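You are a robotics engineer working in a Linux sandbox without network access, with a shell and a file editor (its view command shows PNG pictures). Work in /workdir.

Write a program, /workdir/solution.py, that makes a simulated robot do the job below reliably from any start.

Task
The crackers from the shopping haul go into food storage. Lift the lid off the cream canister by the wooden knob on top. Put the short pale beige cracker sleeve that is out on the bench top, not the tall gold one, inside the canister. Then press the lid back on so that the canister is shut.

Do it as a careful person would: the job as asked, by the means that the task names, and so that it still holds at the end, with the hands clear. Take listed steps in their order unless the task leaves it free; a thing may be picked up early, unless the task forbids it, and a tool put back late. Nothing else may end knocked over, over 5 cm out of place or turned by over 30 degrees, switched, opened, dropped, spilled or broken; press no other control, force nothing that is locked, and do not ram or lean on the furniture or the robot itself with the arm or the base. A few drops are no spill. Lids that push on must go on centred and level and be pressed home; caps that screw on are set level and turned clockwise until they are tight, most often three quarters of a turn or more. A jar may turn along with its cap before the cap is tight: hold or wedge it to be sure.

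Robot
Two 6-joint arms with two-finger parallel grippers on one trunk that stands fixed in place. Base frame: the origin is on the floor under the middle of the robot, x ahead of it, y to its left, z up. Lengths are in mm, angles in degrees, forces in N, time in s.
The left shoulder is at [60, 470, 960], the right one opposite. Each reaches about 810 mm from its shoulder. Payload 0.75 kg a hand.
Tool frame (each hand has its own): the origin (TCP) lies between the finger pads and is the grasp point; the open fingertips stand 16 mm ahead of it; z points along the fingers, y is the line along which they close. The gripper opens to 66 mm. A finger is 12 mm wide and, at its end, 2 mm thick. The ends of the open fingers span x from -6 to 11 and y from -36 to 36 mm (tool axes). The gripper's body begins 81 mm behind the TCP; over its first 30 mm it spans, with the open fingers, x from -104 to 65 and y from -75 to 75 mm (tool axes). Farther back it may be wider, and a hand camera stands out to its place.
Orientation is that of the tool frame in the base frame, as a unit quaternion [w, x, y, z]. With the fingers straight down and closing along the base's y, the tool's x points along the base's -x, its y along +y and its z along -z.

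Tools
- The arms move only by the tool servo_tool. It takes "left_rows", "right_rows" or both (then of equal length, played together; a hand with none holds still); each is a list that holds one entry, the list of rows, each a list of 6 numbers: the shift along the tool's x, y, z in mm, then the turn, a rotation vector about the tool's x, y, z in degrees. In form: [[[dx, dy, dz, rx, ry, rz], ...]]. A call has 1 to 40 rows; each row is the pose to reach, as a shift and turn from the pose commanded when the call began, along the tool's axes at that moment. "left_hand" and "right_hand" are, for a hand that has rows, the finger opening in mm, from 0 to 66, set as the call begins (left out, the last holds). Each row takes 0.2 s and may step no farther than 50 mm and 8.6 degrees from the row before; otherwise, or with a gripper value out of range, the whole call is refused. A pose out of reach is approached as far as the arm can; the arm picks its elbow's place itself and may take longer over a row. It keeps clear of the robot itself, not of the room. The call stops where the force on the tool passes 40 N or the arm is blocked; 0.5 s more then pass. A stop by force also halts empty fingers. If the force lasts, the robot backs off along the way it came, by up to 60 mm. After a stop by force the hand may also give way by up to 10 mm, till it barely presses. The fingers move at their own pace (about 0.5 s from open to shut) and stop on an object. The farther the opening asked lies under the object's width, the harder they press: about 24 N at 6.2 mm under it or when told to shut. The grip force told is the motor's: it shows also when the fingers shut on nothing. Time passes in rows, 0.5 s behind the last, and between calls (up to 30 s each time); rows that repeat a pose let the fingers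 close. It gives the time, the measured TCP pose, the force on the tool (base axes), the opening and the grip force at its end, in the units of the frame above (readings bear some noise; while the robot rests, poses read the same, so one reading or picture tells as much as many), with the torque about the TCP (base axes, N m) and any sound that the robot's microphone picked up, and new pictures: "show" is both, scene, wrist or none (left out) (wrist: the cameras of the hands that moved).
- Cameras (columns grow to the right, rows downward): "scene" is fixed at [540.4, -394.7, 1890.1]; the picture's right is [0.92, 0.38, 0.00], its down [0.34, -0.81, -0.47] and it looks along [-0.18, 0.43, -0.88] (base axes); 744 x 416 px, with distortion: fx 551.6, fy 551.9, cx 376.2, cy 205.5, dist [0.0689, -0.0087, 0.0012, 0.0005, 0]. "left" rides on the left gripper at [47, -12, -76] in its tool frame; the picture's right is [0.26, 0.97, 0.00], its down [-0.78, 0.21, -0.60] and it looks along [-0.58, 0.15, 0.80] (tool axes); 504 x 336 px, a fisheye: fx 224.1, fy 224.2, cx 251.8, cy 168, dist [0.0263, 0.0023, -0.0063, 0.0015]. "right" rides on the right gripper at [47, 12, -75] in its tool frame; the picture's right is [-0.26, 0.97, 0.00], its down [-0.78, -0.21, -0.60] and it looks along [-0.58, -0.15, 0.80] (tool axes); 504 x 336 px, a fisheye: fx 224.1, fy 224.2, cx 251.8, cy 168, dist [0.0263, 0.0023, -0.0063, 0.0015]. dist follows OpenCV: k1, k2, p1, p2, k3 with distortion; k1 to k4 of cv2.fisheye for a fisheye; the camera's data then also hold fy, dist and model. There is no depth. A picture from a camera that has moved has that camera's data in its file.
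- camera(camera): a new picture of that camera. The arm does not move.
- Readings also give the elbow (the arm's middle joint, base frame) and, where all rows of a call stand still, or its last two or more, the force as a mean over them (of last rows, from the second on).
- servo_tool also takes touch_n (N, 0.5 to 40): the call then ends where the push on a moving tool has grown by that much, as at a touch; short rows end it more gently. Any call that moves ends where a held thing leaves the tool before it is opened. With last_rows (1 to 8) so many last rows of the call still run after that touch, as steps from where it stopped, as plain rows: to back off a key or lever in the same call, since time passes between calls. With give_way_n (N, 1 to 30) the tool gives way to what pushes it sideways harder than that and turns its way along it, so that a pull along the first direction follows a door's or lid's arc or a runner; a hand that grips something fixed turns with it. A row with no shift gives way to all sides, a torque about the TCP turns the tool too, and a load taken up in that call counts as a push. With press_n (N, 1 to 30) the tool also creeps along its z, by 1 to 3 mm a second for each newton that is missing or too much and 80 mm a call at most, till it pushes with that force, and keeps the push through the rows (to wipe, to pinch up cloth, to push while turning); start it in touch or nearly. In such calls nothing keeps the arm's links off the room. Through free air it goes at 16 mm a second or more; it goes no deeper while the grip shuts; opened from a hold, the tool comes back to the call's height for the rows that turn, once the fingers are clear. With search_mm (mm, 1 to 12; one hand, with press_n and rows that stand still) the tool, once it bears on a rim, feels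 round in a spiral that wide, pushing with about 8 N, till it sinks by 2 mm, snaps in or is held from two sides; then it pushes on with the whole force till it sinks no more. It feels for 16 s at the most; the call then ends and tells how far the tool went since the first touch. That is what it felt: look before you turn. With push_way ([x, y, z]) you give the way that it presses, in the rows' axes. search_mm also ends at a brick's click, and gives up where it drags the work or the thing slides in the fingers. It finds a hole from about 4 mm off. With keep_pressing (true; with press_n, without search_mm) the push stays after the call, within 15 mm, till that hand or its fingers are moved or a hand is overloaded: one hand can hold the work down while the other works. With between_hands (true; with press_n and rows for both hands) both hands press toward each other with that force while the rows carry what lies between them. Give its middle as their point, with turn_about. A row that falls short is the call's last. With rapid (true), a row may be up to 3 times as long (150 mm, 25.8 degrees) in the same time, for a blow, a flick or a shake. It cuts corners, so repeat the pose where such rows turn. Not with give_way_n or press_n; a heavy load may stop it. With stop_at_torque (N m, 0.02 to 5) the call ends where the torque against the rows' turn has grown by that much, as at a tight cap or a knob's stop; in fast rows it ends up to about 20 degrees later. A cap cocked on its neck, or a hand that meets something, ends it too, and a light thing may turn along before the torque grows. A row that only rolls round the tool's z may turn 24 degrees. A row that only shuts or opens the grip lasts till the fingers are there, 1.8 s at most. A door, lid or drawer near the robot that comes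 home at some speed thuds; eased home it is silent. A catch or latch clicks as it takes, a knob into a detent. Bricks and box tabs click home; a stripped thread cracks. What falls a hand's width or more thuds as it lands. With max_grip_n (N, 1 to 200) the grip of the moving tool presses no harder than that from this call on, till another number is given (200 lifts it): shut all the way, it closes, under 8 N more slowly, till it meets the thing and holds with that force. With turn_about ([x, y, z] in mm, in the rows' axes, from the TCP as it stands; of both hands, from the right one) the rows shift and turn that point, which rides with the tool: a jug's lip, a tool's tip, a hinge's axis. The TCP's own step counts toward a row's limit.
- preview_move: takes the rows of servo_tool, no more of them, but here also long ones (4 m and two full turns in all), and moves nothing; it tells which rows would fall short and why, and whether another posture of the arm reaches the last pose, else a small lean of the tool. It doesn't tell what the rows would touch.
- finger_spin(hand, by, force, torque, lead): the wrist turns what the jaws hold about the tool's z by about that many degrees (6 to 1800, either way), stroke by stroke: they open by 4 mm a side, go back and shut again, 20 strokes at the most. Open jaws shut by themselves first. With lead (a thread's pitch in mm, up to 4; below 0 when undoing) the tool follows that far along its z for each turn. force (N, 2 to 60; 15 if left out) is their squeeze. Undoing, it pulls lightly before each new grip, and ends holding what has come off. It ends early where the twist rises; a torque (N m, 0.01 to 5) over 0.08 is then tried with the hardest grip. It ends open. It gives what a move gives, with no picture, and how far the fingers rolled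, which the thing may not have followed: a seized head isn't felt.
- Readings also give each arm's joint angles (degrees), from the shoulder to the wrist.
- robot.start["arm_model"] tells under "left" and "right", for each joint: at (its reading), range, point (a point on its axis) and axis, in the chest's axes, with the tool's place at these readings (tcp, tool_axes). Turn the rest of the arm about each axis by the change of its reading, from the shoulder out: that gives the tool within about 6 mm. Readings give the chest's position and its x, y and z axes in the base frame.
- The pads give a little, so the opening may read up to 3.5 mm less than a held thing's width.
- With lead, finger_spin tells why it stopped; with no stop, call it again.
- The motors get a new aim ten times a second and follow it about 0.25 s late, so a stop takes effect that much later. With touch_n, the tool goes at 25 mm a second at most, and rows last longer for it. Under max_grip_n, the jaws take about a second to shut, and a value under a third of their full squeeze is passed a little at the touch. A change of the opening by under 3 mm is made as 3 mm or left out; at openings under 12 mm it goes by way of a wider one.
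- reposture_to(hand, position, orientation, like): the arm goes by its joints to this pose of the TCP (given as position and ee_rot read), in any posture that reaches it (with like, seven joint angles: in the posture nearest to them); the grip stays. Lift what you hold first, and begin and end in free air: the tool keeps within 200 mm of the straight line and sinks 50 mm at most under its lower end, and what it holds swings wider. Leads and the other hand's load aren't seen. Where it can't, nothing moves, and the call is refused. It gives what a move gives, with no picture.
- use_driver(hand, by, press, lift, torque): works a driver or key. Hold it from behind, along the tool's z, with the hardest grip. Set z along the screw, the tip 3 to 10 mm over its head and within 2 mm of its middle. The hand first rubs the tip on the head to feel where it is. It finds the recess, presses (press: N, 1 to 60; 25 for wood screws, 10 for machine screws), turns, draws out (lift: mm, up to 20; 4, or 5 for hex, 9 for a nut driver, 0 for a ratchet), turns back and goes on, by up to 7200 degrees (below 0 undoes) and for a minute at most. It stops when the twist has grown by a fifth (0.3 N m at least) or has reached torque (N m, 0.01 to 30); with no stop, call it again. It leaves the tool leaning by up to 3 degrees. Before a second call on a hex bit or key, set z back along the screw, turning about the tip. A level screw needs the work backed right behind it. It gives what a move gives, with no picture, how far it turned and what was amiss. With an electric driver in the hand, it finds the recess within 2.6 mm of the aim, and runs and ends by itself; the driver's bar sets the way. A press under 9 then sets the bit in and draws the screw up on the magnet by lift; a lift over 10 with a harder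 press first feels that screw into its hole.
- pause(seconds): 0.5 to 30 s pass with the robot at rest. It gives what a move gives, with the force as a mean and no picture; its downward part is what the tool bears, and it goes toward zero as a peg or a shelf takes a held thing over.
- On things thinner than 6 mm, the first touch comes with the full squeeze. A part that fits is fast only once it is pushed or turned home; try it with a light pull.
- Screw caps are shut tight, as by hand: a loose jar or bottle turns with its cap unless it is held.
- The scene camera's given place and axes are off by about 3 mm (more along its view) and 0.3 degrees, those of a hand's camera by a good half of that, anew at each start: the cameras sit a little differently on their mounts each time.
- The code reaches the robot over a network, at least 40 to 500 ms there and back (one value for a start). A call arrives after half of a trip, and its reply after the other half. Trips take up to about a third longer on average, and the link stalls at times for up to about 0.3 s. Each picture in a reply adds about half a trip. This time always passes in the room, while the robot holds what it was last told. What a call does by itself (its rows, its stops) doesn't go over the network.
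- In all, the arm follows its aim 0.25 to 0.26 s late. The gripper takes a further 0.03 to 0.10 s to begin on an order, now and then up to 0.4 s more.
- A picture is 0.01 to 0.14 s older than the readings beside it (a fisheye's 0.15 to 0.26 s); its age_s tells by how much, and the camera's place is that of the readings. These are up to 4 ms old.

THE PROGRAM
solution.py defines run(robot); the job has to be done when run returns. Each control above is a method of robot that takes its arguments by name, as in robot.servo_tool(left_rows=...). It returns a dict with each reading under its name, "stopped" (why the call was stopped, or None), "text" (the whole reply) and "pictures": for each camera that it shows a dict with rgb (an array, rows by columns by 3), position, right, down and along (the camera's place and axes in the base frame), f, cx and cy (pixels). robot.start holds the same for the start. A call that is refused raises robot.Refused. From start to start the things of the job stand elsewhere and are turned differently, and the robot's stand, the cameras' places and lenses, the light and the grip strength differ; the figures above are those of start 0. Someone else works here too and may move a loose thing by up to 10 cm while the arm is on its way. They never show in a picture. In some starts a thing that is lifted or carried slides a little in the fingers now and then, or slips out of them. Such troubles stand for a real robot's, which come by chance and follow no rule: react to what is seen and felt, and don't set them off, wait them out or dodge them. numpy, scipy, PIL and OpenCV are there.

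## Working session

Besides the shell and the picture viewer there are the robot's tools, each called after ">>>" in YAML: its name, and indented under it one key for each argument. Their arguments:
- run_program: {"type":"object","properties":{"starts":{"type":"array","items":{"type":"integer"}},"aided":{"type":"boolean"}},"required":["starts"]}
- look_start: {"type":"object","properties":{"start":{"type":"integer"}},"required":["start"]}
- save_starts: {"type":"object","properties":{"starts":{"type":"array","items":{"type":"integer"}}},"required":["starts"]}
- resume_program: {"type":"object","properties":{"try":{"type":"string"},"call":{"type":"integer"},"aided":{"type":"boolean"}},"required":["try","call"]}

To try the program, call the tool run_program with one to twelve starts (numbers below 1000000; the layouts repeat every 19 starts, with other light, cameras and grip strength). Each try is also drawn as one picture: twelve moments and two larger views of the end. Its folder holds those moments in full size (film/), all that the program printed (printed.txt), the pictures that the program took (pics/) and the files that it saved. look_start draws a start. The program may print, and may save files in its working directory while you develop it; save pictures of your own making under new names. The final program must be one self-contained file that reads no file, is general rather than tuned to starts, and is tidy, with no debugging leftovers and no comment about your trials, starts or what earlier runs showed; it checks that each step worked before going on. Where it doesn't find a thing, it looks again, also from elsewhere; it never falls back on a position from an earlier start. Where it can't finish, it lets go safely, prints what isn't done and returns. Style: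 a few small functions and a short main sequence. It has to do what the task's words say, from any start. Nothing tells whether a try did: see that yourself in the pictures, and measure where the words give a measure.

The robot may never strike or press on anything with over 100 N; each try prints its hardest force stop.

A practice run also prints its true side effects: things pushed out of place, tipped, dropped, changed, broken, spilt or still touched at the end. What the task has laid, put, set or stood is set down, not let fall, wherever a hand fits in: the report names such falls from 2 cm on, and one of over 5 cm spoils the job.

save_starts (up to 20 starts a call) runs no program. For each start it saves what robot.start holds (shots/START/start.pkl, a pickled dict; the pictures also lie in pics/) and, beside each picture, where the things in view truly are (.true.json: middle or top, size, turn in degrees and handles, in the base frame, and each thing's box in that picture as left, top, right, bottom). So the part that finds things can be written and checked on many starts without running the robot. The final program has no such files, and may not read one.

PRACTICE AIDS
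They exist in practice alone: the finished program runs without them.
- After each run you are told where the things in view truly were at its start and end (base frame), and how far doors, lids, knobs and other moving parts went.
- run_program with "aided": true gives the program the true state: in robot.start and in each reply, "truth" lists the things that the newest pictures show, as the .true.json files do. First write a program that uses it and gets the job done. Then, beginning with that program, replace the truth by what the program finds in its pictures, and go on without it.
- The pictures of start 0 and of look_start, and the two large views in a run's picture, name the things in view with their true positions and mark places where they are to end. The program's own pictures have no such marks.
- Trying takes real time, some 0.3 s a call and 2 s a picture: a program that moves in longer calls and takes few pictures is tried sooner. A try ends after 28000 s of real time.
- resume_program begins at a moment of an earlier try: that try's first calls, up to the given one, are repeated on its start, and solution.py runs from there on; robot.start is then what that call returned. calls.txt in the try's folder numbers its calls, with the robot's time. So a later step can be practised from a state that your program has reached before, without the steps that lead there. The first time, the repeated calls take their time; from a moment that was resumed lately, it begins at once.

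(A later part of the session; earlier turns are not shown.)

>>> run_program:
  starts: [0]
  aided: true

```text
start 0: the program ran to its end; ended at 117 s after 48 calls; force stops 0; side effects: canister/cap is still touched; picture: runs/006_start0/film.png
truly, at the start (base frame, mm): canister middle [501.0, -45.0, 927.0], turned -90.0 degrees; chicken cracker sleeve middle [481.0, 155.0, 920.0], turned -90.0 degrees; lid middle [501.0, -45.0, 1003.0], turned -90.0 degrees; butter cracker sleeve middle [491.0, 325.0, 959.0], turned -90.0 degrees
truly, at the end (base frame, mm): canister middle [513.0, -36.0, 927.0], turned -92.0 degrees; chicken cracker sleeve middle [481.0, 155.0, 920.0], turned -90.0 degrees; lid middle [512.0, -44.0, 1016.0], turned -91.0 degrees; stock card middle [725.0, 40.0, 860.0], turned -93.0 degrees; bench scale middle [750.0, -150.0, 869.0], turned -90.0 degrees; clip middle [712.0, -265.0, 928.0], turned to 0.0 degrees (shut 0.0, open 100.0); ink pad lid middle [683.0, 175.0, 876.0], turned to -0.0 degrees (shut 0.0, open 180.0); ink pad middle [684.0, 175.0, 865.0], turned -90.0 degrees; butter cracker sleeve middle [491.0, 325.0, 959.0], turned -90.0 degrees; rubber stamp middle [835.0, 40.0, 899.0], turned -90.0 degrees; coin middle [705.0, 265.0, 861.0], turned 110.0 degrees; coin middle [670.0, 290.0, 861.0], turned 60.0 degrees; large food tub lid middle [720.0, -410.0, 936.0], turned -87.0 degrees; print key middle [939.0, -76.0, 947.0], slid to -0.0 (shut 0.0, open 3.0); coin middle [740.0, 290.0, 861.0], turned 160.0 degrees; large food tub middle [720.0, -410.0, 899.0], turned -87.0 degrees
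truly, parts that move: clip turns from 0 (shut) to 100 (open) degrees: 0 at the start, 0 to 0 on the way, 0 at the end; ink pad lid turns from 0 (shut) to 180 (open) degrees: -0 at the start, -0 to -0 on the way, -0 at the end; print key slides from 0 (shut) to 3 (open) mm: -0 at the start, -0 to -0 on the way, -0 at the end; bench scale tare button slides from 0 (shut) to 2 (open) mm: -0 at the start, -0 to -0 on the way, -0 at the end

=== offset [-4, 0, 0]
32 lift pos [ 508.6  -41.3 1066.6] err [ 1.2  0.1 -3.8] F [-17.1, -11.7, -9.7] w 17.9 | lid [509.0, -41.0, 1041.0] 9 can [509.0, -45.0, 927.0] 0  
   seen [ 513.2  -44.2 1019.2] [-5.7 -3.6  0.1] 0.61 0.49
33 align pos [ 504.   -44.  1053.9] err [-0.6  1.3  3.3] F [20.6, 15.6, 3.0] w 17.9 | lid [502.0, -41.0, 1026.0] 4 can [509.0, -45.0, 927.0] 0  
34 align pos [ 504.1  -45.6 1051.6] err [-0.5 -0.3  1. ] F [21.9, 17.4, 4.2] w 17.9 | lid [501.0, -43.0, 1024.0] 3 can [509.0, -45.0, 927.0] 0  
35 align pos [ 505.1  -46.6 1051.1] err [ 0.5 -1.3  0.5] F [14.3, 11.0, -0.4] w 17.9 | lid [502.0, -44.0, 1023.0] 4 can [509.0, -45.0, 927.0] 0  
36 dz 14 pos [ 506.1  -46.1 1046.9] err None F [5.0, 3.2, 7.0] w 17.9 | lid [503.0, -43.0, 1019.0] 3 can [509.0, -45.0, 928.0] 1  
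37 dz 8 pos [ 506.6  -44.9 1045.3] err None F [12.3, 6.9, 13.8] w 17.9 | lid [504.0, -41.0, 1018.0] 1 can [510.0, -43.0, 929.0] 1  
38 dz 2 pos [ 506.7  -44.9 1044.3] err None F [13.4, 8.6, 16.1] w 18.0 | lid [504.0, -41.0, 1017.0] 1 can [510.0, -42.0, 928.0] 0  
39 dz -4 pos [ 505.8  -45.7 1043.9] err None F [16.2, 8.6, 17.0] w 18.0 | lid [503.0, -42.0, 1016.0] 1 can [510.0, -42.0, 927.0] 0  
40 dz -10 pos [ 506.7  -44.1 1043.6] err None F [7.4, 3.4, 18.1] w 17.9 | lid [504.0, -40.0, 1016.0] 1 can [511.0, -41.0, 927.0] 0  
=== offset [0, -6, 0]
41 lift pos [ 504.6  -42.8 1082.4] err [-2.1  1.3  3.8] F [0.5, 0.2, -8.5] w 17.9 | lid [503.0, -38.0, 1054.0] 1 can [512.0, -40.0, 927.0] 0  
   seen [ 507.3  -44.7 1044. ] [-0.3 -1.  -0. ] 0.96 0.48
42 align pos [ 513.5  -51.  1056.5] err [-0.1 -0.2  3.1] F [1.0, 1.4, 5.2] w 17.9 | lid [511.0, -46.0, 1029.0] 1 can [512.0, -40.0, 927.0] 0  
43 align pos [ 514.   -50.4 1054.2] err [0.4 0.4 0.8] F [-19.0, -13.0, -5.3] w 17.9 | lid [511.0, -46.0, 1026.0] 1 can [512.0, -40.0, 927.0] 0  
44 dz 14 pos [ 513.8  -51.5 1044.7] err None F [-14.3, -8.5, -2.6] w 17.9 | lid [511.0, -47.0, 1017.0] 0 can [512.0, -40.0, 927.0] 0  
45 dz 8 pos [ 514.5  -50.6 1044.3] err None F [5.5, 3.7, 10.7] w 17.9 | lid [511.0, -46.0, 1017.0] 0 can [512.0, -39.0, 927.0] 0  
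46 dz 2 pos [ 515.7  -49.7 1044.2] err None F [12.8, 8.3, 14.0] w 17.9 | lid [512.0, -44.0, 1016.0] 2 can [513.0, -37.0, 927.0] 0  
47 dz -4 pos [ 516.5  -49.8 1043.4] err None F [9.7, 7.7, 14.7] w 17.9 | lid [513.0, -44.0, 1016.0] 3 can [513.0, -37.0, 927.0] 0  
48 dz -10 pos [ 516.1  -50.6 1043.2] err None F [15.1, 8.9, 20.3] w 17.9 | lid [512.0, -44.0, 1016.0] 4 can [513.0, -36.0, 927.0] 0
```

```bash
cd /workdir; cat runs/006_start0/printed.txt
```

```text
2 park pos [ 328.5 -299.  1154.2] err None F [11.3, 3.0, 8.7] w 66.0 | lid [501.0, -45.0, 1003.0] 0 can [501.0, -45.0, 927.0] 0  
3 hover pos [ 503.   -46.3 1088.7] err [ 2.  -1.3  7.7] F [-21.2, -17.9, -12.6] w 66.0 | lid [501.0, -45.0, 1003.0] 0 can [501.0, -45.0, 927.0] 0  
   seen [498.3 -39.8 990.2] [ 4.3  2.  -0. ] 0.97 0.95
4 hover2 pos [ 500.5  -46.3 1055.2] err [-1.2  1.   0.3] F [23.6, 19.4, 7.4] w 66.0 | lid [501.0, -45.0, 1003.0] 0 can [501.0, -45.0, 927.0] 0  
5 hover2 pos [ 502.1  -47.4 1055.3] err [ 0.4 -0.1  0.4] F [22.7, 18.1, 6.4] w 66.0 | lid [501.0, -45.0, 1003.0] 0 can [501.0, -45.0, 927.0] 0  
   seen [503.6 -48.1 991.1] [-0.  -0.1 -0. ] 1.0 0.83
6 down pos [ 503.9  -48.5 1032.4] err [ 0.4 -0.4  0.3] F [22.7, 18.5, 5.1] w 66.0 | lid [501.0, -45.0, 1003.0] 0 can [501.0, -45.0, 927.0] 0  
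   seen [503.9 -48.6 991.5] [-0.  -0.1  0. ] 0.99 0.76
7 grip pos [ 503.7  -48.8 1032.8] err None F [20.7, 17.3, 3.6] w 18.5 | lid [503.0, -46.0, 1005.0] 1 can [503.0, -46.0, 927.0] 0  ['heard: pop']
   seen [505.4 -50.1 993. ] [0.5 0.7 0. ] 0.98 0.49
=== offset [0, 0, 0]
8 lift pos [ 504.6  -50.2 1068. ] err [ 0.9 -1.4  0.2] F [-21.3, -15.0, -10.3] w 18.5 | lid [505.0, -48.0, 1040.0] 0 can [503.0, -47.0, 927.0] 0  
   seen [ 506.6  -51.4 1028.5] [0.1 0.  0. ] 1.0 0.48
9 align pos [ 503.3  -48.7 1049.6] err [ 0.7  0.5 -3.4] F [24.6, 18.1, 6.3] w 18.5 | lid [503.0, -47.0, 1022.0] 0 can [503.0, -47.0, 927.0] 0  
10 align pos [ 503.   -48.9 1054. ] err [0.4 0.3 1. ] F [1.6, 0.0, -9.0] w 18.5 | lid [503.0, -47.0, 1026.0] 0 can [503.0, -47.0, 927.0] 0  
11 align pos [ 502.3  -49.6 1052.9] err [-0.3 -0.4 -0.1] F [11.6, 8.5, -1.6] w 18.5 | lid [502.0, -48.0, 1025.0] 0 can [503.0, -47.0, 927.0] 0  
12 dz 14 pos [ 502.5  -49.6 1048.2] err None F [22.0, 17.1, 4.9] w 18.5 | lid [502.0, -48.0, 1020.0] 0 can [503.0, -47.0, 927.0] 0  
13 dz 8 pos [ 501.5  -48.8 1044.7] err None F [20.6, 16.5, 7.3] w 18.5 | lid [501.0, -47.0, 1017.0] 1 can [503.0, -47.0, 927.0] 0  
14 dz 2 pos [ 502.3  -49.8 1032.8] err None F [-6.2, -5.9, 0.1] w 18.5 | lid [502.0, -48.0, 1005.0] 1 can [502.0, -48.0, 927.0] 0  
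15 dz -4 pos [ 504.   -48.2 1030.2] err None F [11.7, 9.9, 13.9] w 18.5 | lid [503.0, -46.0, 1003.0] 1 can [503.0, -46.0, 927.0] 0  ['heard: snap']
16 dz -10 pos [ 504.6  -47.8 1030.5] err None F [9.7, 7.6, 13.6] w 18.4 | lid [504.0, -46.0, 1003.0] 1 can [504.0, -46.0, 927.0] 0  
=== offset [2, 0, 0]
17 lift pos [ 505.   -48.9 1064.1] err [ 0.4 -1.1 -1.4] F [-20.1, -16.1, -10.3] w 18.4 | lid [505.0, -47.0, 1037.0] 1 can [504.0, -47.0, 927.0] 0  ['heard: pop']
   seen [ 507.5  -50.6 1025. ] [-0.1 -0.6 -0. ] 0.98 0.5
18 align pos [ 506.7  -49.4 1051.3] err [ 0.7 -0.5 -0.8] F [-4.9, -3.4, 3.1] w 18.4 | lid [506.0, -48.0, 1024.0] 0 can [504.0, -47.0, 927.0] 0  
19 dz 14 pos [ 505.9  -49.2 1045.2] err None F [22.7, 18.7, 6.1] w 18.4 | lid [505.0, -47.0, 1017.0] 1 can [504.0, -47.0, 927.0] 0  
20 dz 8 pos [ 505.8  -49.7 1045.1] err None F [11.5, 8.2, 0.8] w 18.4 | lid [505.0, -47.0, 1017.0] 1 can [504.0, -47.0, 927.0] 0  
21 dz 2 pos [ 506.3  -48.7 1032.3] err None F [-0.3, 0.3, 4.7] w 18.4 | lid [506.0, -47.0, 1005.0] 0 can [506.0, -47.0, 927.0] 0  
22 dz -4 pos [ 507.7  -47.6 1030.2] err None F [13.8, 10.2, 14.6] w 18.4 | lid [506.0, -45.0, 1003.0] 0 can [506.0, -45.0, 927.0] 0  ['heard: snap']
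23 dz -10 pos [ 508.5  -47.2 1029.9] err None F [15.5, 10.8, 17.0] w 18.4 | lid [507.0, -45.0, 1003.0] 0 can [507.0, -45.0, 927.0] 0  
=== offset [0, 3, 0]
24 lift pos [ 507.2  -46.7 1065.1] err [-1.3  0.5  0.2] F [-19.7, -16.0, -10.8] w 18.4 | lid [507.0, -45.0, 1038.0] 0 can [506.0, -45.0, 927.0] 0  ['heard: pop']
   seen [ 509.1  -48.2 1026.1] [ 0.1 -0.2  0. ] 0.98 0.49
25 align pos [ 506.5  -43.8 1050.4] err [ 0.3 -0.1 -1.7] F [4.8, 2.3, 6.5] w 18.4 | lid [506.0, -42.0, 1023.0] 0 can [506.0, -45.0, 927.0] 0  
26 align pos [ 506.1  -43.6 1051.6] err [-0.1  0.1 -0.5] F [-18.5, -13.3, -9.4] w 18.4 | lid [506.0, -41.0, 1024.0] 0 can [506.0, -45.0, 927.0] 0  
27 dz 14 pos [ 504.2  -41.5 1047.9] err None F [24.1, 17.3, 5.7] w 18.4 | lid [503.0, -39.0, 1020.0] 0 can [506.0, -45.0, 927.0] 0  
28 dz 8 pos [ 505.   -42.9 1045. ] err None F [20.9, 17.2, 5.8] w 18.4 | lid [504.0, -40.0, 1017.0] 1 can [506.0, -45.0, 927.0] 0  
29 dz 2 pos [ 505.9  -42.  1042.8] err None F [3.0, 3.3, 11.1] w 18.2 | lid [505.0, -40.0, 1016.0] 2 can [507.0, -45.0, 928.0] 0  
30 dz -4 pos [ 506.3  -41.5 1035.9] err None F [-8.7, -6.1, 1.2] w 18.0 | lid [506.0, -41.0, 1010.0] 9 can [507.0, -46.0, 927.0] 0  
31 dz -10 pos [ 507.4  -41.4 1035.4] err None F [11.6, 9.9, 18.4] w 17.9 | lid [507.0, -41.0, 1010.0] 9 can [508.0, -45.0, 927.0] 0  
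=== offset [-4, 0, 0]
32 lift pos [ 508.6  -41.3 1066.6] err [ 1.2  0.1 -3.8] F [-17.1, -11.7, -9.7] w 17.9 | lid [509.0, -41.0, 1041.0] 9 can [509.0, -45.0, 927.0] 0  
   seen [ 513.2  -44.2 1019.2] [-5.7 -3.6  0.1] 0.61 0.49
33 align pos [ 504.   -44.  1053.9] err [-0.6  1.3  3.3] F [20.6, 15.6, 3.0] w 17.9 | lid [502.0, -41.0, 1026.0] 4 can [509.0, -45.0, 927.0] 0  
34 align pos [ 504.1  -45.6 1051.6] err [-0.5 -0.3  1. ] F [21.9, 17.4, 4.2] w 17.9 | lid [501.0, -43.0, 1024.0] 3 can [509.0, -45.0, 927.0] 0  
35 align pos [ 505.1  -46.6 1051.1] err [ 0.5 -1.3  0.5] F [14.3, 11.0, -0.4] w 17.9 | lid [502.0, -44.0, 1023.0] 4 can [509.0, -45.0, 927.0] 0  
36 dz 14 pos [ 506.1  -46.1 1046.9] err None F [5.0, 3.2, 7.0] w 17.9 | lid [503.0, -43.0, 1019.0] 3 can [509.0, -45.0, 928.0] 1  
37 dz 8 pos [ 506.6  -44.9 1045.3] err None F [12.3, 6.9, 13.8] w 17.9 | lid [504.0, -41.0, 1018.0] 1 can [510.0, -43.0, 929.0] 1  
38 dz 2 pos [ 506.7  -44.9 1044.3] err None F [13.4, 8.6, 16.1] w 18.0 | lid [504.0, -41.0, 1017.0] 1 can [510.0, -42.0, 928.0] 0  
39 dz -4 pos [ 505.8  -45.7 1043.9] err None F [16.2, 8.6, 17.0] w 18.0 | lid [503.0, -42.0, 1016.0] 1 can [510.0, -42.0, 927.0] 0  
40 dz -10 pos [ 506.7  -44.1 1043.6] err None F [7.4, 3.4, 18.1] w 17.9 | lid [504.0, -40.0, 1016.0] 1 can [511.0, -41.0, 927.0] 0  
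=== offset [0, -6, 0]
41 lift pos [ 504.6  -42.8 1082.4] err [-2.1  1.3  3.8] F [0.5, 0.2, -8.5] w 17.9 | lid [503.0, -38.0, 1054.0] 1 can [512.0, -40.0, 927.0] 0  
   seen [ 507.3  -44.7 1044. ] [-0.3 -1.  -0. ] 0.96 0.48
42 align pos [ 513.5  -51.  1056.5] err [-0.1 -0.2  3.1] F [1.0, 1.4, 5.2] w 17.9 | lid [511.0, -46.0, 1029.0] 1 can [512.0, -40.0, 927.0] 0  
43 align pos [ 514.   -50.4 1054.2] err [0.4 0.4 0.8] F [-19.0, -13.0, -5.3] w 17.9 | lid [511.0, -46.0, 1026.0] 1 can [512.0, -40.0, 927.0] 0  
44 dz 14 pos [ 513.8  -51.5 1044.7] err None F [-14.3, -8.5, -2.6] w 17.9 | lid [511.0, -47.0, 1017.0] 0 can [512.0, -40.0, 927.0] 0  
45 dz 8 pos [ 514.5  -50.6 1044.3] err None F [5.5, 3.7, 10.7] w 17.9 | lid [511.0, -46.0, 1017.0] 0 can [512.0, -39.0, 927.0] 0  
46 dz 2 pos [ 515.7  -49.7 1044.2] err None F [12.8, 8.3, 14.0] w 17.9 | lid [512.0, -44.0, 1016.0] 2 can [513.0, -37.0, 927.0] 0  
47 dz -4 pos [ 516.5  -49.8 1043.4] err None F [9.7, 7.7, 14.7] w 17.9 | lid [513.0, -44.0, 1016.0] 3 can [513.0, -37.0, 927.0] 0  
48 dz -10 pos [ 516.1  -50.6 1043.2] err None F [15.1, 8.9, 20.3] w 17.9 | lid [512.0, -44.0, 1016.0] 4 can [513.0, -36.0, 927.0] 0  
```

```bash
cd /workdir; ls -la; cat core.py
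```

```text
total 108
drwxr-xr-x  8 agent agent  4096 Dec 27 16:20 .
drwxr-xr-x 22 root  root   4096 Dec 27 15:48 ..
drwxr-xr-x  2 agent agent  4096 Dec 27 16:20 __pycache__
-rw-r--r--  1 agent agent   736 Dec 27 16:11 an_fric.py
-rw-r--r--  1 agent agent  1885 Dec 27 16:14 an_fric2.py
-rw-r--r--  1 agent agent  1559 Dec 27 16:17 an_pose.py
-rw-r--r--  1 agent agent  1286 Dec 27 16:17 an_pose2.py
-rw-r--r--  1 agent agent  5283 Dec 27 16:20 arm.py
-rw-r--r--  1 agent agent  3439 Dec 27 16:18 calib.py
-rw-r--r--  1 agent agent  5111 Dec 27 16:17 core.py
-rw-r--r--  1 agent agent  1792 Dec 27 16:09 dev.py
-rw-r--r--  1 agent agent  2710 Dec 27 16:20 exp1.py
-rw-r--r--  1 agent agent 15968 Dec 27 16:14 fric.npy
-rw-r--r--  1 agent agent  1383 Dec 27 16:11 kin.py
drwxr-xr-x  2 agent agent  4096 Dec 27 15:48 pics
drwxr-xr-x  9 agent agent  4096 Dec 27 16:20 runs
drwxr-xr-x 21 agent agent  4096 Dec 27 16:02 shots
-rw-r--r--  1 agent agent    63 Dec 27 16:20 solution.py
-rw-r--r--  1 agent agent   542 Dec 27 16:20 spy.py
drwxr-xr-x  3 agent agent  4096 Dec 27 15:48 start0
drwxr-xr-x  2 agent agent  4096 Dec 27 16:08 view
-rw-r--r--  1 agent agent  2502 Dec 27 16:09 vis.py
import cv2
import numpy as np
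from scipy.spatial.transform import Rotation

UP = np.array([0.0, 0.0, 1.0])

def unit(v):
    return v / np.linalg.norm(v, axis=-1, keepdims=True)

def turn(rotvec_deg):
    return Rotation.from_rotvec(rotvec_deg, degrees=True).as_matrix()

def rotvec(matrix):
    return Rotation.from_matrix(matrix).as_rotvec(degrees=True)

def lathe(*rings):
    a = np.linspace(0, 2 * np.pi, 48, endpoint=False)
    return np.vstack([np.c_[r * np.cos(a), r * np.sin(a), np.full(48, z)] for r, z in rings])

def brick(size):
    return np.array([[i, j, k] for i in (-.5, .5) for j in (-.5, .5) for k in (-.5, .5)]) * size

def sample(image, uv):
    flat = uv.reshape(-1, uv.shape[-2], 2).astype(np.float32)
    out = cv2.remap(image, flat, None, cv2.INTER_LINEAR, borderMode=cv2.BORDER_CONSTANT)
    return out.reshape(uv.shape[:-1] + image.shape[2:])

class View:
    def __init__(self, pic):
        self.pic = pic
        self.eye = np.array(pic["position"], float)
        self.axes = np.array([pic["right"], pic["down"], pic["along"]], float)
        rgb = cv2.GaussianBlur(pic["rgb"].astype(np.float32) / 255, (0, 0), 0.9)
        self.lab = cv2.cvtColor(rgb, cv2.COLOR_RGB2Lab)
        self.feat = self.lab * np.float32([0.4, 1.3, 1.0])
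        light = (self.lab[..., 0] > 30).astype(np.uint8)
        self.open = cv2.erode(light, np.ones((7, 7), np.uint8), borderValue=0).astype(np.float32)

    def project(self, points):
        c = (points - self.eye) @ self.axes.T
        k, r = self.pic["dist"], np.hypot(c[..., 0], c[..., 1]) + 1e-9
        if self.pic["model"] == "fisheye":
            t = np.arctan2(r, c[..., 2])
            xy = c[..., :2] * (t * np.polyval([k[3], k[2], k[1], k[0], 1], t * t) / r)[..., None]
        else:
            x, y = c[..., 0] / c[..., 2], c[..., 1] / c[..., 2]
            s = x * x + y * y
            g = np.polyval([k[4], k[1], k[0], 1], np.minimum(s, 1.5))
            xy = np.stack([x * g + 2 * k[2] * x * y + k[3] * (s + 2 * x * x),
                           y * g + 2 * k[3] * x * y + k[2] * (s + 2 * y * y)], -1)
        return xy * [self.pic["f"], self.pic["fy"]] + [self.pic["cx"], self.pic["cy"]]

def silhouette(body, eye, count):
    rays = body - eye
    ahead = unit(rays.mean(0))
    across = np.linalg.svd(ahead[None])[2][1:]
    flat = (rays @ across.T) / (rays @ ahead)[:, None]
    ring = cv2.convexHull(flat.astype(np.float32), returnPoints=False).ravel()
    ring = np.r_[ring, ring[0]]
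    run = np.r_[0, np.cumsum(np.linalg.norm(np.diff(flat[ring], axis=0), axis=1))]
    at = (np.arange(count) + 0.5) * run[-1] / count
    along = lambda s: np.column_stack([np.interp(s, run, body[ring, i], period=run[-1]) for i in range(3)])
    return along(at), along(at + 0.2 * run[-1] / count) - along(at - 0.2 * run[-1] / count)

def edges(view, points, tangents, reach):
    uv = view.project(points)
    normal = unit((view.project(points + 0.1 * unit(tangents)) - uv)[:, ::-1] * [1, -1])
    steps = np.arange(-reach - 1, reach + 1.01, 0.5)
    line = uv[:, None] + steps[:, None] * normal[:, None]
    profile = sample(view.feat, line)
    slope = np.linalg.norm(profile[:, 2:] - profile[:, :-2], axis=2)
    slope *= sample(view.open, line)[:, 1:-1] > 0.99
    peak = (slope[:, 1:-1] >= slope[:, 2:]) & (slope[:, 1:-1] >= slope[:, :-2])
    merit = peak * slope[:, 1:-1] / (slope[:, 1:-1] + 1.0) * (1 - 0.5 * (steps[2:-2] / reach) ** 2)
    best = merit.argmax(1)
    a, b, c = (slope[np.arange(len(uv)), best + i] for i in range(3))
    offset = steps[best + 2] + 0.25 * (c - a) / np.maximum(2 * b - a - c, 1e-6)
    seen = sample(view.open, uv[None])[0] > 0.99
    strength = np.clip((b - 0.25) / 0.5, 0, 1) * (merit.max(1) > 0) * seen * (np.minimum(a, c) > 0)
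    return uv + np.clip(offset, -reach, reach)[:, None] * normal, normal, strength, seen

def fit(view, parts, pos, rot, slack, reaches=(8, 6, 4, 3, 2, 2)):
    """parts: list of (vertices, count)."""
    moved = np.zeros(6)
    for reach in reaches:
        found = [silhouette(body @ rot.T + pos, view.eye, n) for body, n in parts]
        points, tangents = (np.vstack(x) for x in zip(*found))
        target, normal, strength, seen = edges(view, points, tangents, reach)
        miss = ((target - view.project(points)) * normal).sum(1)
        motions = list(np.eye(3)) + [np.cross(np.radians(a), points - pos) for a in np.eye(3)]
        jac = np.column_stack([((view.project(points + 0.1 * m) - view.project(points)) * normal).sum(1) * 10 for m in motions])
        step, prior = np.zeros(6), np.diag(1 / np.square(slack))
        for width in (1.0, 0.6, 0.35, 0.25):
            weight = strength / (1 + ((miss - jac @ step) / (width * reach)) ** 2) ** 2
            step = np.linalg.solve(jac.T * weight @ jac + prior, jac.T * weight @ miss - prior @ moved)
        pos, rot, moved = pos + step[:3], turn(step[3:]) @ rot, moved + step
    good = strength * (np.abs(miss - jac @ step) < 1.0)
    return pos, rot, good.sum() / max(seen.sum(), 1), seen.mean(), dict(target=target, good=good, seen=seen, miss=miss - jac @ step, normal=normal, points=points)
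```

```bash
cd /workdir; cat arm.py; cat spy.py; cat exp1.py
```

```text
from core import *
JOINTS = [0, 1, 3, 4, 5, 6]

def from_quat(q):
    return Rotation.from_quat([q[1], q[2], q[3], q[0]]).as_matrix()

def heading(degrees):
    return turn(UP * degrees)[:, 0]

def bearing(v):
    return np.degrees(np.arctan2(v[1], v[0]))

def hand_rot(azimuth, lean, camera_up):
    side = heading(azimuth + 90) * (-1 if camera_up else 1)
    ahead = turn(heading(azimuth + 90) * -lean) @ -UP
    return np.column_stack([np.cross(side, ahead), side, ahead])

class Arm:
    def __init__(self, robot, side, reply):
        self.robot, self.side = robot, side
        model, chest = robot.start["arm_model"][side], np.array(robot.start["chest position"])
        self.axes = unit(np.array(model["axis"])[JOINTS])
        self.points = np.array(model["point"])[JOINTS] + chest
        self.zero = np.array(model["at"])[JOINTS]
        self.limits = np.array(model["range"])[JOINTS] + [8, -8]
        self.limits[2, 0] = 30
        self.tool = np.array(model["tcp"]) + chest, np.array(model["tool_axes"]).T
        self.shoulder = self.points[1]
        self.twist = np.eye(3)
        self.lag, self.extra = np.zeros(6), np.zeros((2, 6))
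        self.read(reply)

    def forward(self, q):
        rot, shift, axes, points = np.eye(3), np.zeros(3), [], []
        for axis, point, spin in zip(self.axes, self.points, turn(self.axes * (q - self.zero)[:, None])):
            axes.append(rot @ axis)
            points.append(rot @ point + shift)
            rot, shift = rot @ spin, shift + rot @ (point - spin @ point)
        pos = rot @ self.tool[0] + shift
        return pos, rot @ self.tool[1], np.hstack([np.radians(np.cross(axes, pos - np.array(points))), axes]).T

    def inverse(self, pos, rot, q):
        for _ in range(40):
            at, facing, jac = self.forward(q)
            error = np.r_[pos - at, rotvec(rot @ facing.T)]
            if np.abs(error).max() < 0.02:
                return q
            step = np.linalg.solve(jac.T @ jac + 1e-3 * np.eye(6), jac.T @ error)
            q = q + step * min(1, 20 / np.abs(step).max())
        return None

    def read(self, reply):
        self.reply = reply
        self.pos = np.array(reply[self.side + "_position"])
        rot = from_quat(reply[self.side + "_ee_rot"])
        self.q = np.array(reply[self.side + "_joint angles"])[JOINTS]
        q = self.inverse(self.pos, rot, self.q)
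        self.q = self.q if q is None else q
        self.rot = self.twist @ rot
        self.width = reply[self.side + "_grip_width"]

    def friction(self, q):
        out = np.linalg.norm((self.forward(q)[0] - self.shoulder)[:2])
        return self.extra + [[0.15, out / 220, 1.0, 0.2, 0.35, 0.25], [-0.15, out / 2000, -0.1, -0.15, -0.15, -0.25]]

    def follow(self, path, grip=None, hold=2, learn=True, **options):
        start, facing, _ = self.forward(self.q - self.lag)
        lag, way, mark, rows = self.lag, np.zeros(6), self.q, []
        for q in path:
            going = np.abs(q - mark) > 0.12
            way, mark = np.where(going, np.sign(q - mark), way), np.where(going, q, mark)
            falling, rising = self.friction(q)
            lag = np.where(way < 0, falling, np.where(way > 0, rising, lag))
            pos, rot, _ = self.forward(q - lag)
            rows.append([*(facing.T @ (pos - start)), *rotvec(facing.T @ rot)])
        options[self.side + "_rows"] = [np.round(rows + rows[-1:] * hold, 3).tolist()]
        if grip is not None:
            options[self.side + "_hand"] = grip
        self.read(self.robot.servo_tool(**options))
        miss = self.q - path[-1]
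        self.lag = lag + miss
        if self.reply["stopped"]:
            self.lag, self.extra = self.friction(self.q).mean(0), np.zeros((2, 6))
        elif learn:
            self.extra += 0.7 * np.array([way < 0, way > 0]) * np.clip(miss, -1, 1)
        return not self.reply["stopped"]

    def line(self, pos, rot=None, step=18, **options):
        rot = self.rot if rot is None else rot
        swing = rotvec(rot @ self.rot.T)
        count = int(max(np.linalg.norm(pos - self.pos) / step, np.linalg.norm(swing) / 5)) + 1
        path = [self.q]
        for share in np.arange(1, count + 1) / count:
            facing = self.twist.T @ turn(swing * share) @ self.rot
            path.append(self.inverse(self.pos + (pos - self.pos) * share, facing, path[-1]))
        return self.follow(path[1:], **options)

    def travel(self, pos, rot, seed, **options):
        goal = self.inverse(pos, self.twist.T @ rot, seed)
        count = int(max(np.abs(goal - self.q).max() / 5, np.linalg.norm(pos - self.pos) / 18)) + 1
        return self.follow(np.linspace(self.q, goal, count + 1)[1:], **options)

    def view(self):
        pic = self.reply.get("pictures", {}).get(self.side) or self.robot.camera(camera=self.side)["pictures"][self.side]
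        view = View(pic)
        view.eye, view.axes = self.pos + self.twist @ (view.eye - self.pos), view.axes @ self.twist.T
        return view

    def level(self, pos, rot):
        """Takes a thing seen at this pose to be truly upright; corrects the hand's pose by it."""
        fix = turn(np.degrees(np.cross(rot[:, 2], UP)))
        self.twist, self.rot = fix @ self.twist, fix @ self.rot
        return self.pos + fix @ (pos - self.pos), fix @ rot
import pickle
class Spy:
    def __init__(s,r): s.r=r;s.start=r.start;s.log=[r.start];s.Refused=r.Refused
    def __getattr__(s,n):
        def f(**k):
            o=getattr(s.r,n)(**k);o['call']=n;o['args']=k;s.log.append(o);return o
        return f
    def save(s): pickle.dump(s.log,open('log.pkl','wb'))
    def truth(s,name,near=None):
        for l in s.log[::-1]:
            for t in l.get('truth',[]) or []:
                if t['name']==name and (name!='lid' or t['size'][0]>105 and t['size'][0]<118 and t['size'][2]>40): return t
from arm import *
from spy import Spy
import vis
np.set_printoptions(precision=1,suppress=True,linewidth=200)
LID=lathe((55.7,0),(55.7,14.5),(54.7,17),(51,20.3),(8,23))
KNOB=lathe(*[(4.95+5.5*np.cos(x),38.8+5.5*np.sin(x)) for x in np.radians(np.arange(-75,76,25))])
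PARTS=[(LID,80),(KNOB,30)]
def say(robot,a,tag,goal=None):
    l=a.reply;h=a.side;t=robot.truth('lid');c=robot.truth('canister')
    snd=[x for x in l['text'].split('\n') if 'sound' in x or 'heard' in x or 'click' in x]
    print(len(robot.log)-1,tag,'pos',a.pos,'err',None if goal is None else a.pos-goal,'F',l[h+'_ft_force'],'w',a.width,'| lid',t['centre'],t['tilt'],'can',c['centre'],c['tilt'],l['stopped'] or '',snd or '')
def see(a,guess):
    v=a.view();k=vis.knob(dict(v.pic,position=v.eye,right=v.axes[0],down=v.axes[1],along=v.axes[2]),guess+[0,0,39],10.45)
    pos,rot,sc,seen,_=fit(v,PARTS,k-[0,0,39],np.eye(3),[10,10,10,4,4,.01],(16,12,8,6,4,3,2,2))
    print('   seen',pos,rotvec(rot),round(sc,2),round(seen,2));return pos,rot
def go(robot,a,p,R,tag,n=3,tol=1.,**k):
    for i in range(n):
        a.line(p,R,**k);say(robot,a,tag,p)
        if np.abs(a.pos-p).max()<tol: break
def grasp(robot,lean=33):
    L=Arm(robot,'left',robot.start);a=Arm(robot,'right',robot.start)
    L.travel(np.array([300,470,1180.]),hand_rot(0,0,False),L.q)
    c=np.array(robot.truth('lid')['centre'])-[0,0,22]
    R=hand_rot(bearing(c-a.shoulder)+18,lean,True)
    a.travel(np.array([330,-300,1150.]),hand_rot(45,lean,True),np.array([40,20,60,0,70,170.]));say(robot,a,'park')
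    go(robot,a,c+[0,0,100],R,'hover',1,show='wrist')
    c,_=a.level(*see(a,c))
    go(robot,a,c+[0,0,65],R,'hover2',3,step=6,show='wrist')
    c,_=a.level(*see(a,c))
    go(robot,a,c+[0,0,41]+heading(bearing(R[:,2]))*0,R,'down',3,step=5,show='wrist')
    see(a,c)
    a.follow([a.q],grip=0,hold=5,show='wrist');say(robot,a,'grip')
    return L,a,c,R
def run(robot):
    robot=Spy(robot)
    try:
        L,a,c,R=grasp(robot)
        p,r=see(a,c);home=a.pos.copy();Rh=a.rot.copy()
        off=[[0,0,0],[2,0,0],[0,3,0],[-4,0,0],[0,-6,0]]
        for o in off:
            print('=== offset',o)
            go(robot,a,a.pos+[0,0,35],None,'lift',1,step=5,show='wrist')
            p,r=see(a,c)
            can=np.array(robot.truth('canister')['centre']);lid=np.array(robot.truth('lid')['centre'])
            goal=a.pos+(can-lid)*[1,1,0]+o; z=a.pos[2]+1003-lid[2]
            Rn=turn(np.degrees(np.cross(r[:,2],UP)))@a.rot
            go(robot,a,np.r_[goal[:2],z+22],Rn,'align',3,step=5,show='wrist')
            for dz in (14,8,2,-4,-10):
                a.line(np.r_[goal[:2],z+dz],Rn,step=2,show='wrist',learn=False);say(robot,a,'dz %d'%dz)
    finally:
        robot.save()
```

```bash
cd /workdir; cat vis.py; cat an_pose.py; cat an_pose2.py; cat dev.py; cat shots/0/pics/*scene*.true.json | head -80
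```

```text
import numpy as np, cv2, pickle
def axes(p): return np.array([p['right'],p['down'],p['along']],float)
def proj(p,X):
    c=(np.asarray(X,float)-p['position'])@axes(p).T
    k=p['dist']
    if p['model']=='fisheye':
        r=np.hypot(c[...,0],c[...,1])+1e-9; th=np.arctan2(r,c[...,2]);t2=th*th
        s=th*(1+t2*(k[0]+t2*(k[1]+t2*(k[2]+t2*k[3]))))/r
        x,y=c[...,0]*s,c[...,1]*s
    else:
        a,b=c[...,0]/c[...,2],c[...,1]/c[...,2];r2=a*a+b*b
        s=1+r2*(k[0]+r2*(k[1]+r2*k[4]))
        x=a*s+2*k[2]*a*b+k[3]*(r2+2*a*a);y=b*s+k[2]*(r2+2*b*b)+2*k[3]*a*b
    return np.stack([p['cx']+p['f']*x,p['cy']+p['fy']*y],-1)
def circ(c,r,n=72):
    a=np.linspace(0,2*np.pi,n);return np.array(c)+r*np.c_[np.cos(a),np.sin(a),0*a]
def box(c,s,yaw):
    a=np.radians(yaw);R=np.array([[np.cos(a),-np.sin(a),0],[np.sin(a),np.cos(a),0],[0,0,1]])
    V=np.array([[i,j,k] for i in(-.5,.5) for j in(-.5,.5) for k in(-.5,.5)])
    return [np.linspace(V[i],V[j],10)*s@R.T+c for i in range(8) for j in range(i) if np.abs(V[i]-V[j]).sum()==1]
def draw(p,curves,sc=2,col=(0,0,255),im=None):
    if im is None: im=cv2.resize(p['rgb'][:,:,::-1],None,fx=sc,fy=sc,interpolation=cv2.INTER_CUBIC)
    for c in curves:
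        u=(proj(p,c)+.5)*sc-.5
        cv2.polylines(im,[np.round(u*16).astype(np.int32)],False,col,1,cv2.LINE_AA,4)
    return im
def sheet(ims,cols,name):
    h=max(i.shape[0] for i in ims);w=max(i.shape[1] for i in ims)
    ims=[cv2.copyMakeBorder(i,0,h-i.shape[0],0,w-i.shape[1],0) for i in ims]
    while len(ims)%cols: ims.append(ims[0]*0)
    cv2.imwrite(name,np.vstack([np.hstack(ims[k:k+cols]) for k in range(0,len(ims),cols)]))
def rays(p,uv):
    uv=np.asarray(uv,float).reshape(-1,1,2);K=np.array([[p['f'],0,p['cx']],[0,p['fy'],p['cy']],[0,0,1]])
    if p['model']=='fisheye': n=cv2.fisheye.undistortPoints(uv,K,np.array(p['dist'],float))
    else: n=cv2.undistortPoints(uv,K,np.array(p['dist'],float))
    d=np.c_[n.reshape(-1,2),np.ones(len(n))];d/=np.linalg.norm(d,axis=1)[:,None]
    return d@axes(p)
def lab(p,s=1.0): return cv2.cvtColor(cv2.GaussianBlur(p['rgb'].astype(np.float32)/255,(0,0),s),cv2.COLOR_RGB2Lab)
def knob(p,guess,R=11.):
    l=lab(p);m=((l[...,2]>20)&(l[...,1]>3)).astype(np.uint8)
    cs,_=cv2.findContours(m,0,1);g=proj(p,guess)
    c=min([c for c in cs if cv2.contourArea(c)>60],key=lambda c:np.linalg.norm(c[:,0].mean(0)-g))[:,0]
    d=rays(p,c);ax=d.mean(0);ax/=np.linalg.norm(ax)
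    a=np.arccos(d@ax).mean()+.5/p['f']
    return p['position']+ax*R/np.sin(a)
import sys,pickle
from core import *
from dev import quat
from vis import sheet
import vis
np.set_printoptions(precision=1,suppress=True,linewidth=200)
LID=lathe((56,0),(56,15.5),(55,18),(53,19.5),(8,23))
KNOB=lathe((8,33),(10.5,36),(10.8,39),(10,42),(7,44))
CAN=lathe((51,0),(53,2.5),(53,135))
def show(view,parts,pos,rot,info,sc=2):
    im=vis.draw(view.pic,[],sc)
    for b,n in parts:
        p,_=silhouette(b@rot.T+pos,view.eye,200)
        for u in (view.project(p)+.5)*sc-.5:
            if abs(u).max()<3000: cv2.circle(im,tuple(int(x) for x in np.round(u)),0,(255,0,0),-1)
    if info:
      for u,g,s in zip((info['target']+.5)*sc-.5,info['good'],info['seen']):
        if s: cv2.circle(im,tuple(int(x) for x in np.round(u)),1,(0,200,0) if g>.3 else (0,0,255),-1)
    return im
if __name__=='__main__':
  ims=[]
  for run in sys.argv[1:]:
    L=pickle.load(open(run+'/log.pkl','rb'))
    c=np.array([t for t in L[0]['truth'] if t['name']=='lid'][0]['centre'])-[0,0,22]
    for i,l in enumerate(L[1:],1):
        if 'right' not in l.get('pictures',{}): continue
        v=View(l['pictures']['right'])
        k=vis.knob(v.pic,c+[0,0,39],10.8)
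        parts=[(LID,80),(KNOB,30)]
        pos,rot,sc,seen,info=fit(v,parts,k-[0,0,39],np.eye(3),[10,10,10,4,4,.01],(16,12,8,6,4,3,2,2))
        tcp=np.array(l['right_position'])
        print(i,'tcp',tcp,'q',l['right_joint angles'],'tilt',rotvec(rot)[:2],'perr',tcp+rot.T@(pos-tcp)-c,'score %.2f %.2f'%(sc,seen))
        if i in(3,8): ims.append(show(v,parts,pos,rot,info,1.5))
  sheet(ims,2,'view/a.png')
from an_pose import *
def rbrick(sx,sy,sz,r,top_only=False):
    a=np.radians(np.arange(0,91,30));ring=[]
    for k,(i,j) in enumerate([(1,1),(-1,1),(-1,-1),(1,-1)]):
        ring+= [[i*(sx/2-r)+r*np.cos(t+k*np.pi/2),j*(sy/2-r)+r*np.sin(t+k*np.pi/2)] for t in a]
    ring=np.array(ring)
    return np.vstack([np.c_[ring,np.full(len(ring),z)] for z in ([sz] if top_only else [0,sz])])
if __name__=='__main__':
  ims=[]
  for run in sys.argv[1:]:
    L=pickle.load(open(run+'/log.pkl','rb'))
    c=np.array([t for t in L[0]['truth'] if t['name']=='chicken cracker sleeve'][0]['centre'])-[0,0,60]
    for i,l in enumerate(L[1:],1):
        if 'left' not in l.get('pictures',{}): continue
        v=View(l['pictures']['left'])
        parts=[(rbrick(49,44,120,3),100),(rbrick(49,44,120,3,True),40)]
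        best=None
        for dx in (-12,0,12):
          for dy in (-12,0,12):
            r=fit(v,parts,c+[dx,dy,0],np.eye(3),[10,10,10,4,4,4],(16,12,8,6,4,3,2,2))
            if best is None or r[2]>best[2]: best=r
        pos,rot,sc,seen,info=best
        tcp=np.array(l['left_position'])
        print(i,'tcp',tcp,'tilt',rotvec(rot),'perr',tcp+rot.T@(pos-tcp)-c,'score %.2f %.2f'%(sc,seen))
        if i in(35,40): ims.append(show(v,parts,pos,rot,info,1.5))
  sheet(ims,2,'view/a.png')
import numpy as np, pickle
from scipy.spatial.transform import Rotation as Rot
from kin import *
np.set_printoptions(precision=1,suppress=True,linewidth=200)
def quat(q): return Rot.from_quat([q[1],q[2],q[3],q[0]]).as_matrix()
class D:
    def __init__(s,robot):
        s.r=robot;s.last=robot.start;s.log=[robot.start];s.n=0
    def pose(s,h): return np.array(s.last[h+'_position']),quat(s.last[h+'_ee_rot'])
    def call(s,name,tag='',**k):
        s.last=getattr(s.r,name)(**k) ; s.n+=1
        s.last['tag']=tag; s.last['args']=k; s.last['call']=name
        s.log.append(s.last)
        return s.last
    def rep(s,h,tag=''):
        l=s.last
        print(s.n,tag,'t',l.get('t'),h,l[h+'_position'],'F',l[h+'_ft_force'],'w',l[h+'_grip_width'],l[h+'_finger_force'],'q',l[h+'_joint angles'],l['stopped'])
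    def rows(s,h,dp,dR,step=30,ang=7):
        p,R=s.pose(h)
        a=R.T@dp; b=np.degrees(R.T@Rot.from_matrix(dR).as_rotvec())
        n=int(max(1,np.ceil(np.linalg.norm(a)/step),np.ceil(np.linalg.norm(b)/ang)))
        return [[*(a*i/n),*(b*i/n)] for i in range(1,n+1)]
    def shift(s,h,dp,dR=np.eye(3),grip=None,step=30,tag='',hold=0,**k):
        rows=s.rows(h,np.array(dp,float),dR,step)
        rows+= [rows[-1]]*hold
        k[h+'_rows']=[[[float(x) for x in r] for r in rows]]
        if grip is not None: k[h+'_hand']=grip
        s.call('servo_tool',tag,**k); s.rep(h,tag)
    def goto(s,h,p,R,**k):
        p0,R0=s.pose(h)
        s.shift(h,np.array(p)-p0,R@R0.T,**k)
        p0,R0=s.pose(h)
        print('    err',p0-p,np.degrees(Rot.from_matrix(R0@R.T).as_rotvec()))
    def save(s): pickle.dump(s.log,open('log.pkl','wb'))
    def truth(s,name):
        for l in s.log[::-1]:
            for t in l.get('truth',[]) or []:
                if t['name']==name: return t
{"time_s": 0.0, "things": [{"name": "canister", "centre": [501.0, -45.0, 927.0], "size": [106.0, 106.0, 135.0], "yaw": -90.0, "tilt": 0, "foot_top_z": [860.0, 995.0], "box": [399, 288, 457, 333]}, {"name": "chicken cracker sleeve", "centre": [481.0, 155.0, 920.0], "size": [44.0, 49.0, 120.0], "yaw": -90.0, "tilt": 0, "foot_top_z": [860.0, 980.0], "box": [436, 177, 473, 230]}, {"name": "lid", "centre": [501.0, -45.0, 1003.0], "size": [112.0, 112.0, 44.0], "yaw": -90.0, "tilt": 0, "foot_top_z": [981.0, 1025.0], "handles": [[501.0, -45.0, 1020.0]], "box": [400, 251, 465, 315]}, {"name": "butter cracker sleeve", "centre": [491.0, 325.0, 959.0], "size": [38.0, 47.0, 198.0], "yaw": -90.0, "tilt": 0, "foot_top_z": [860.0, 1058.0], "box": [468, 90, 511, 166]}]}
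```

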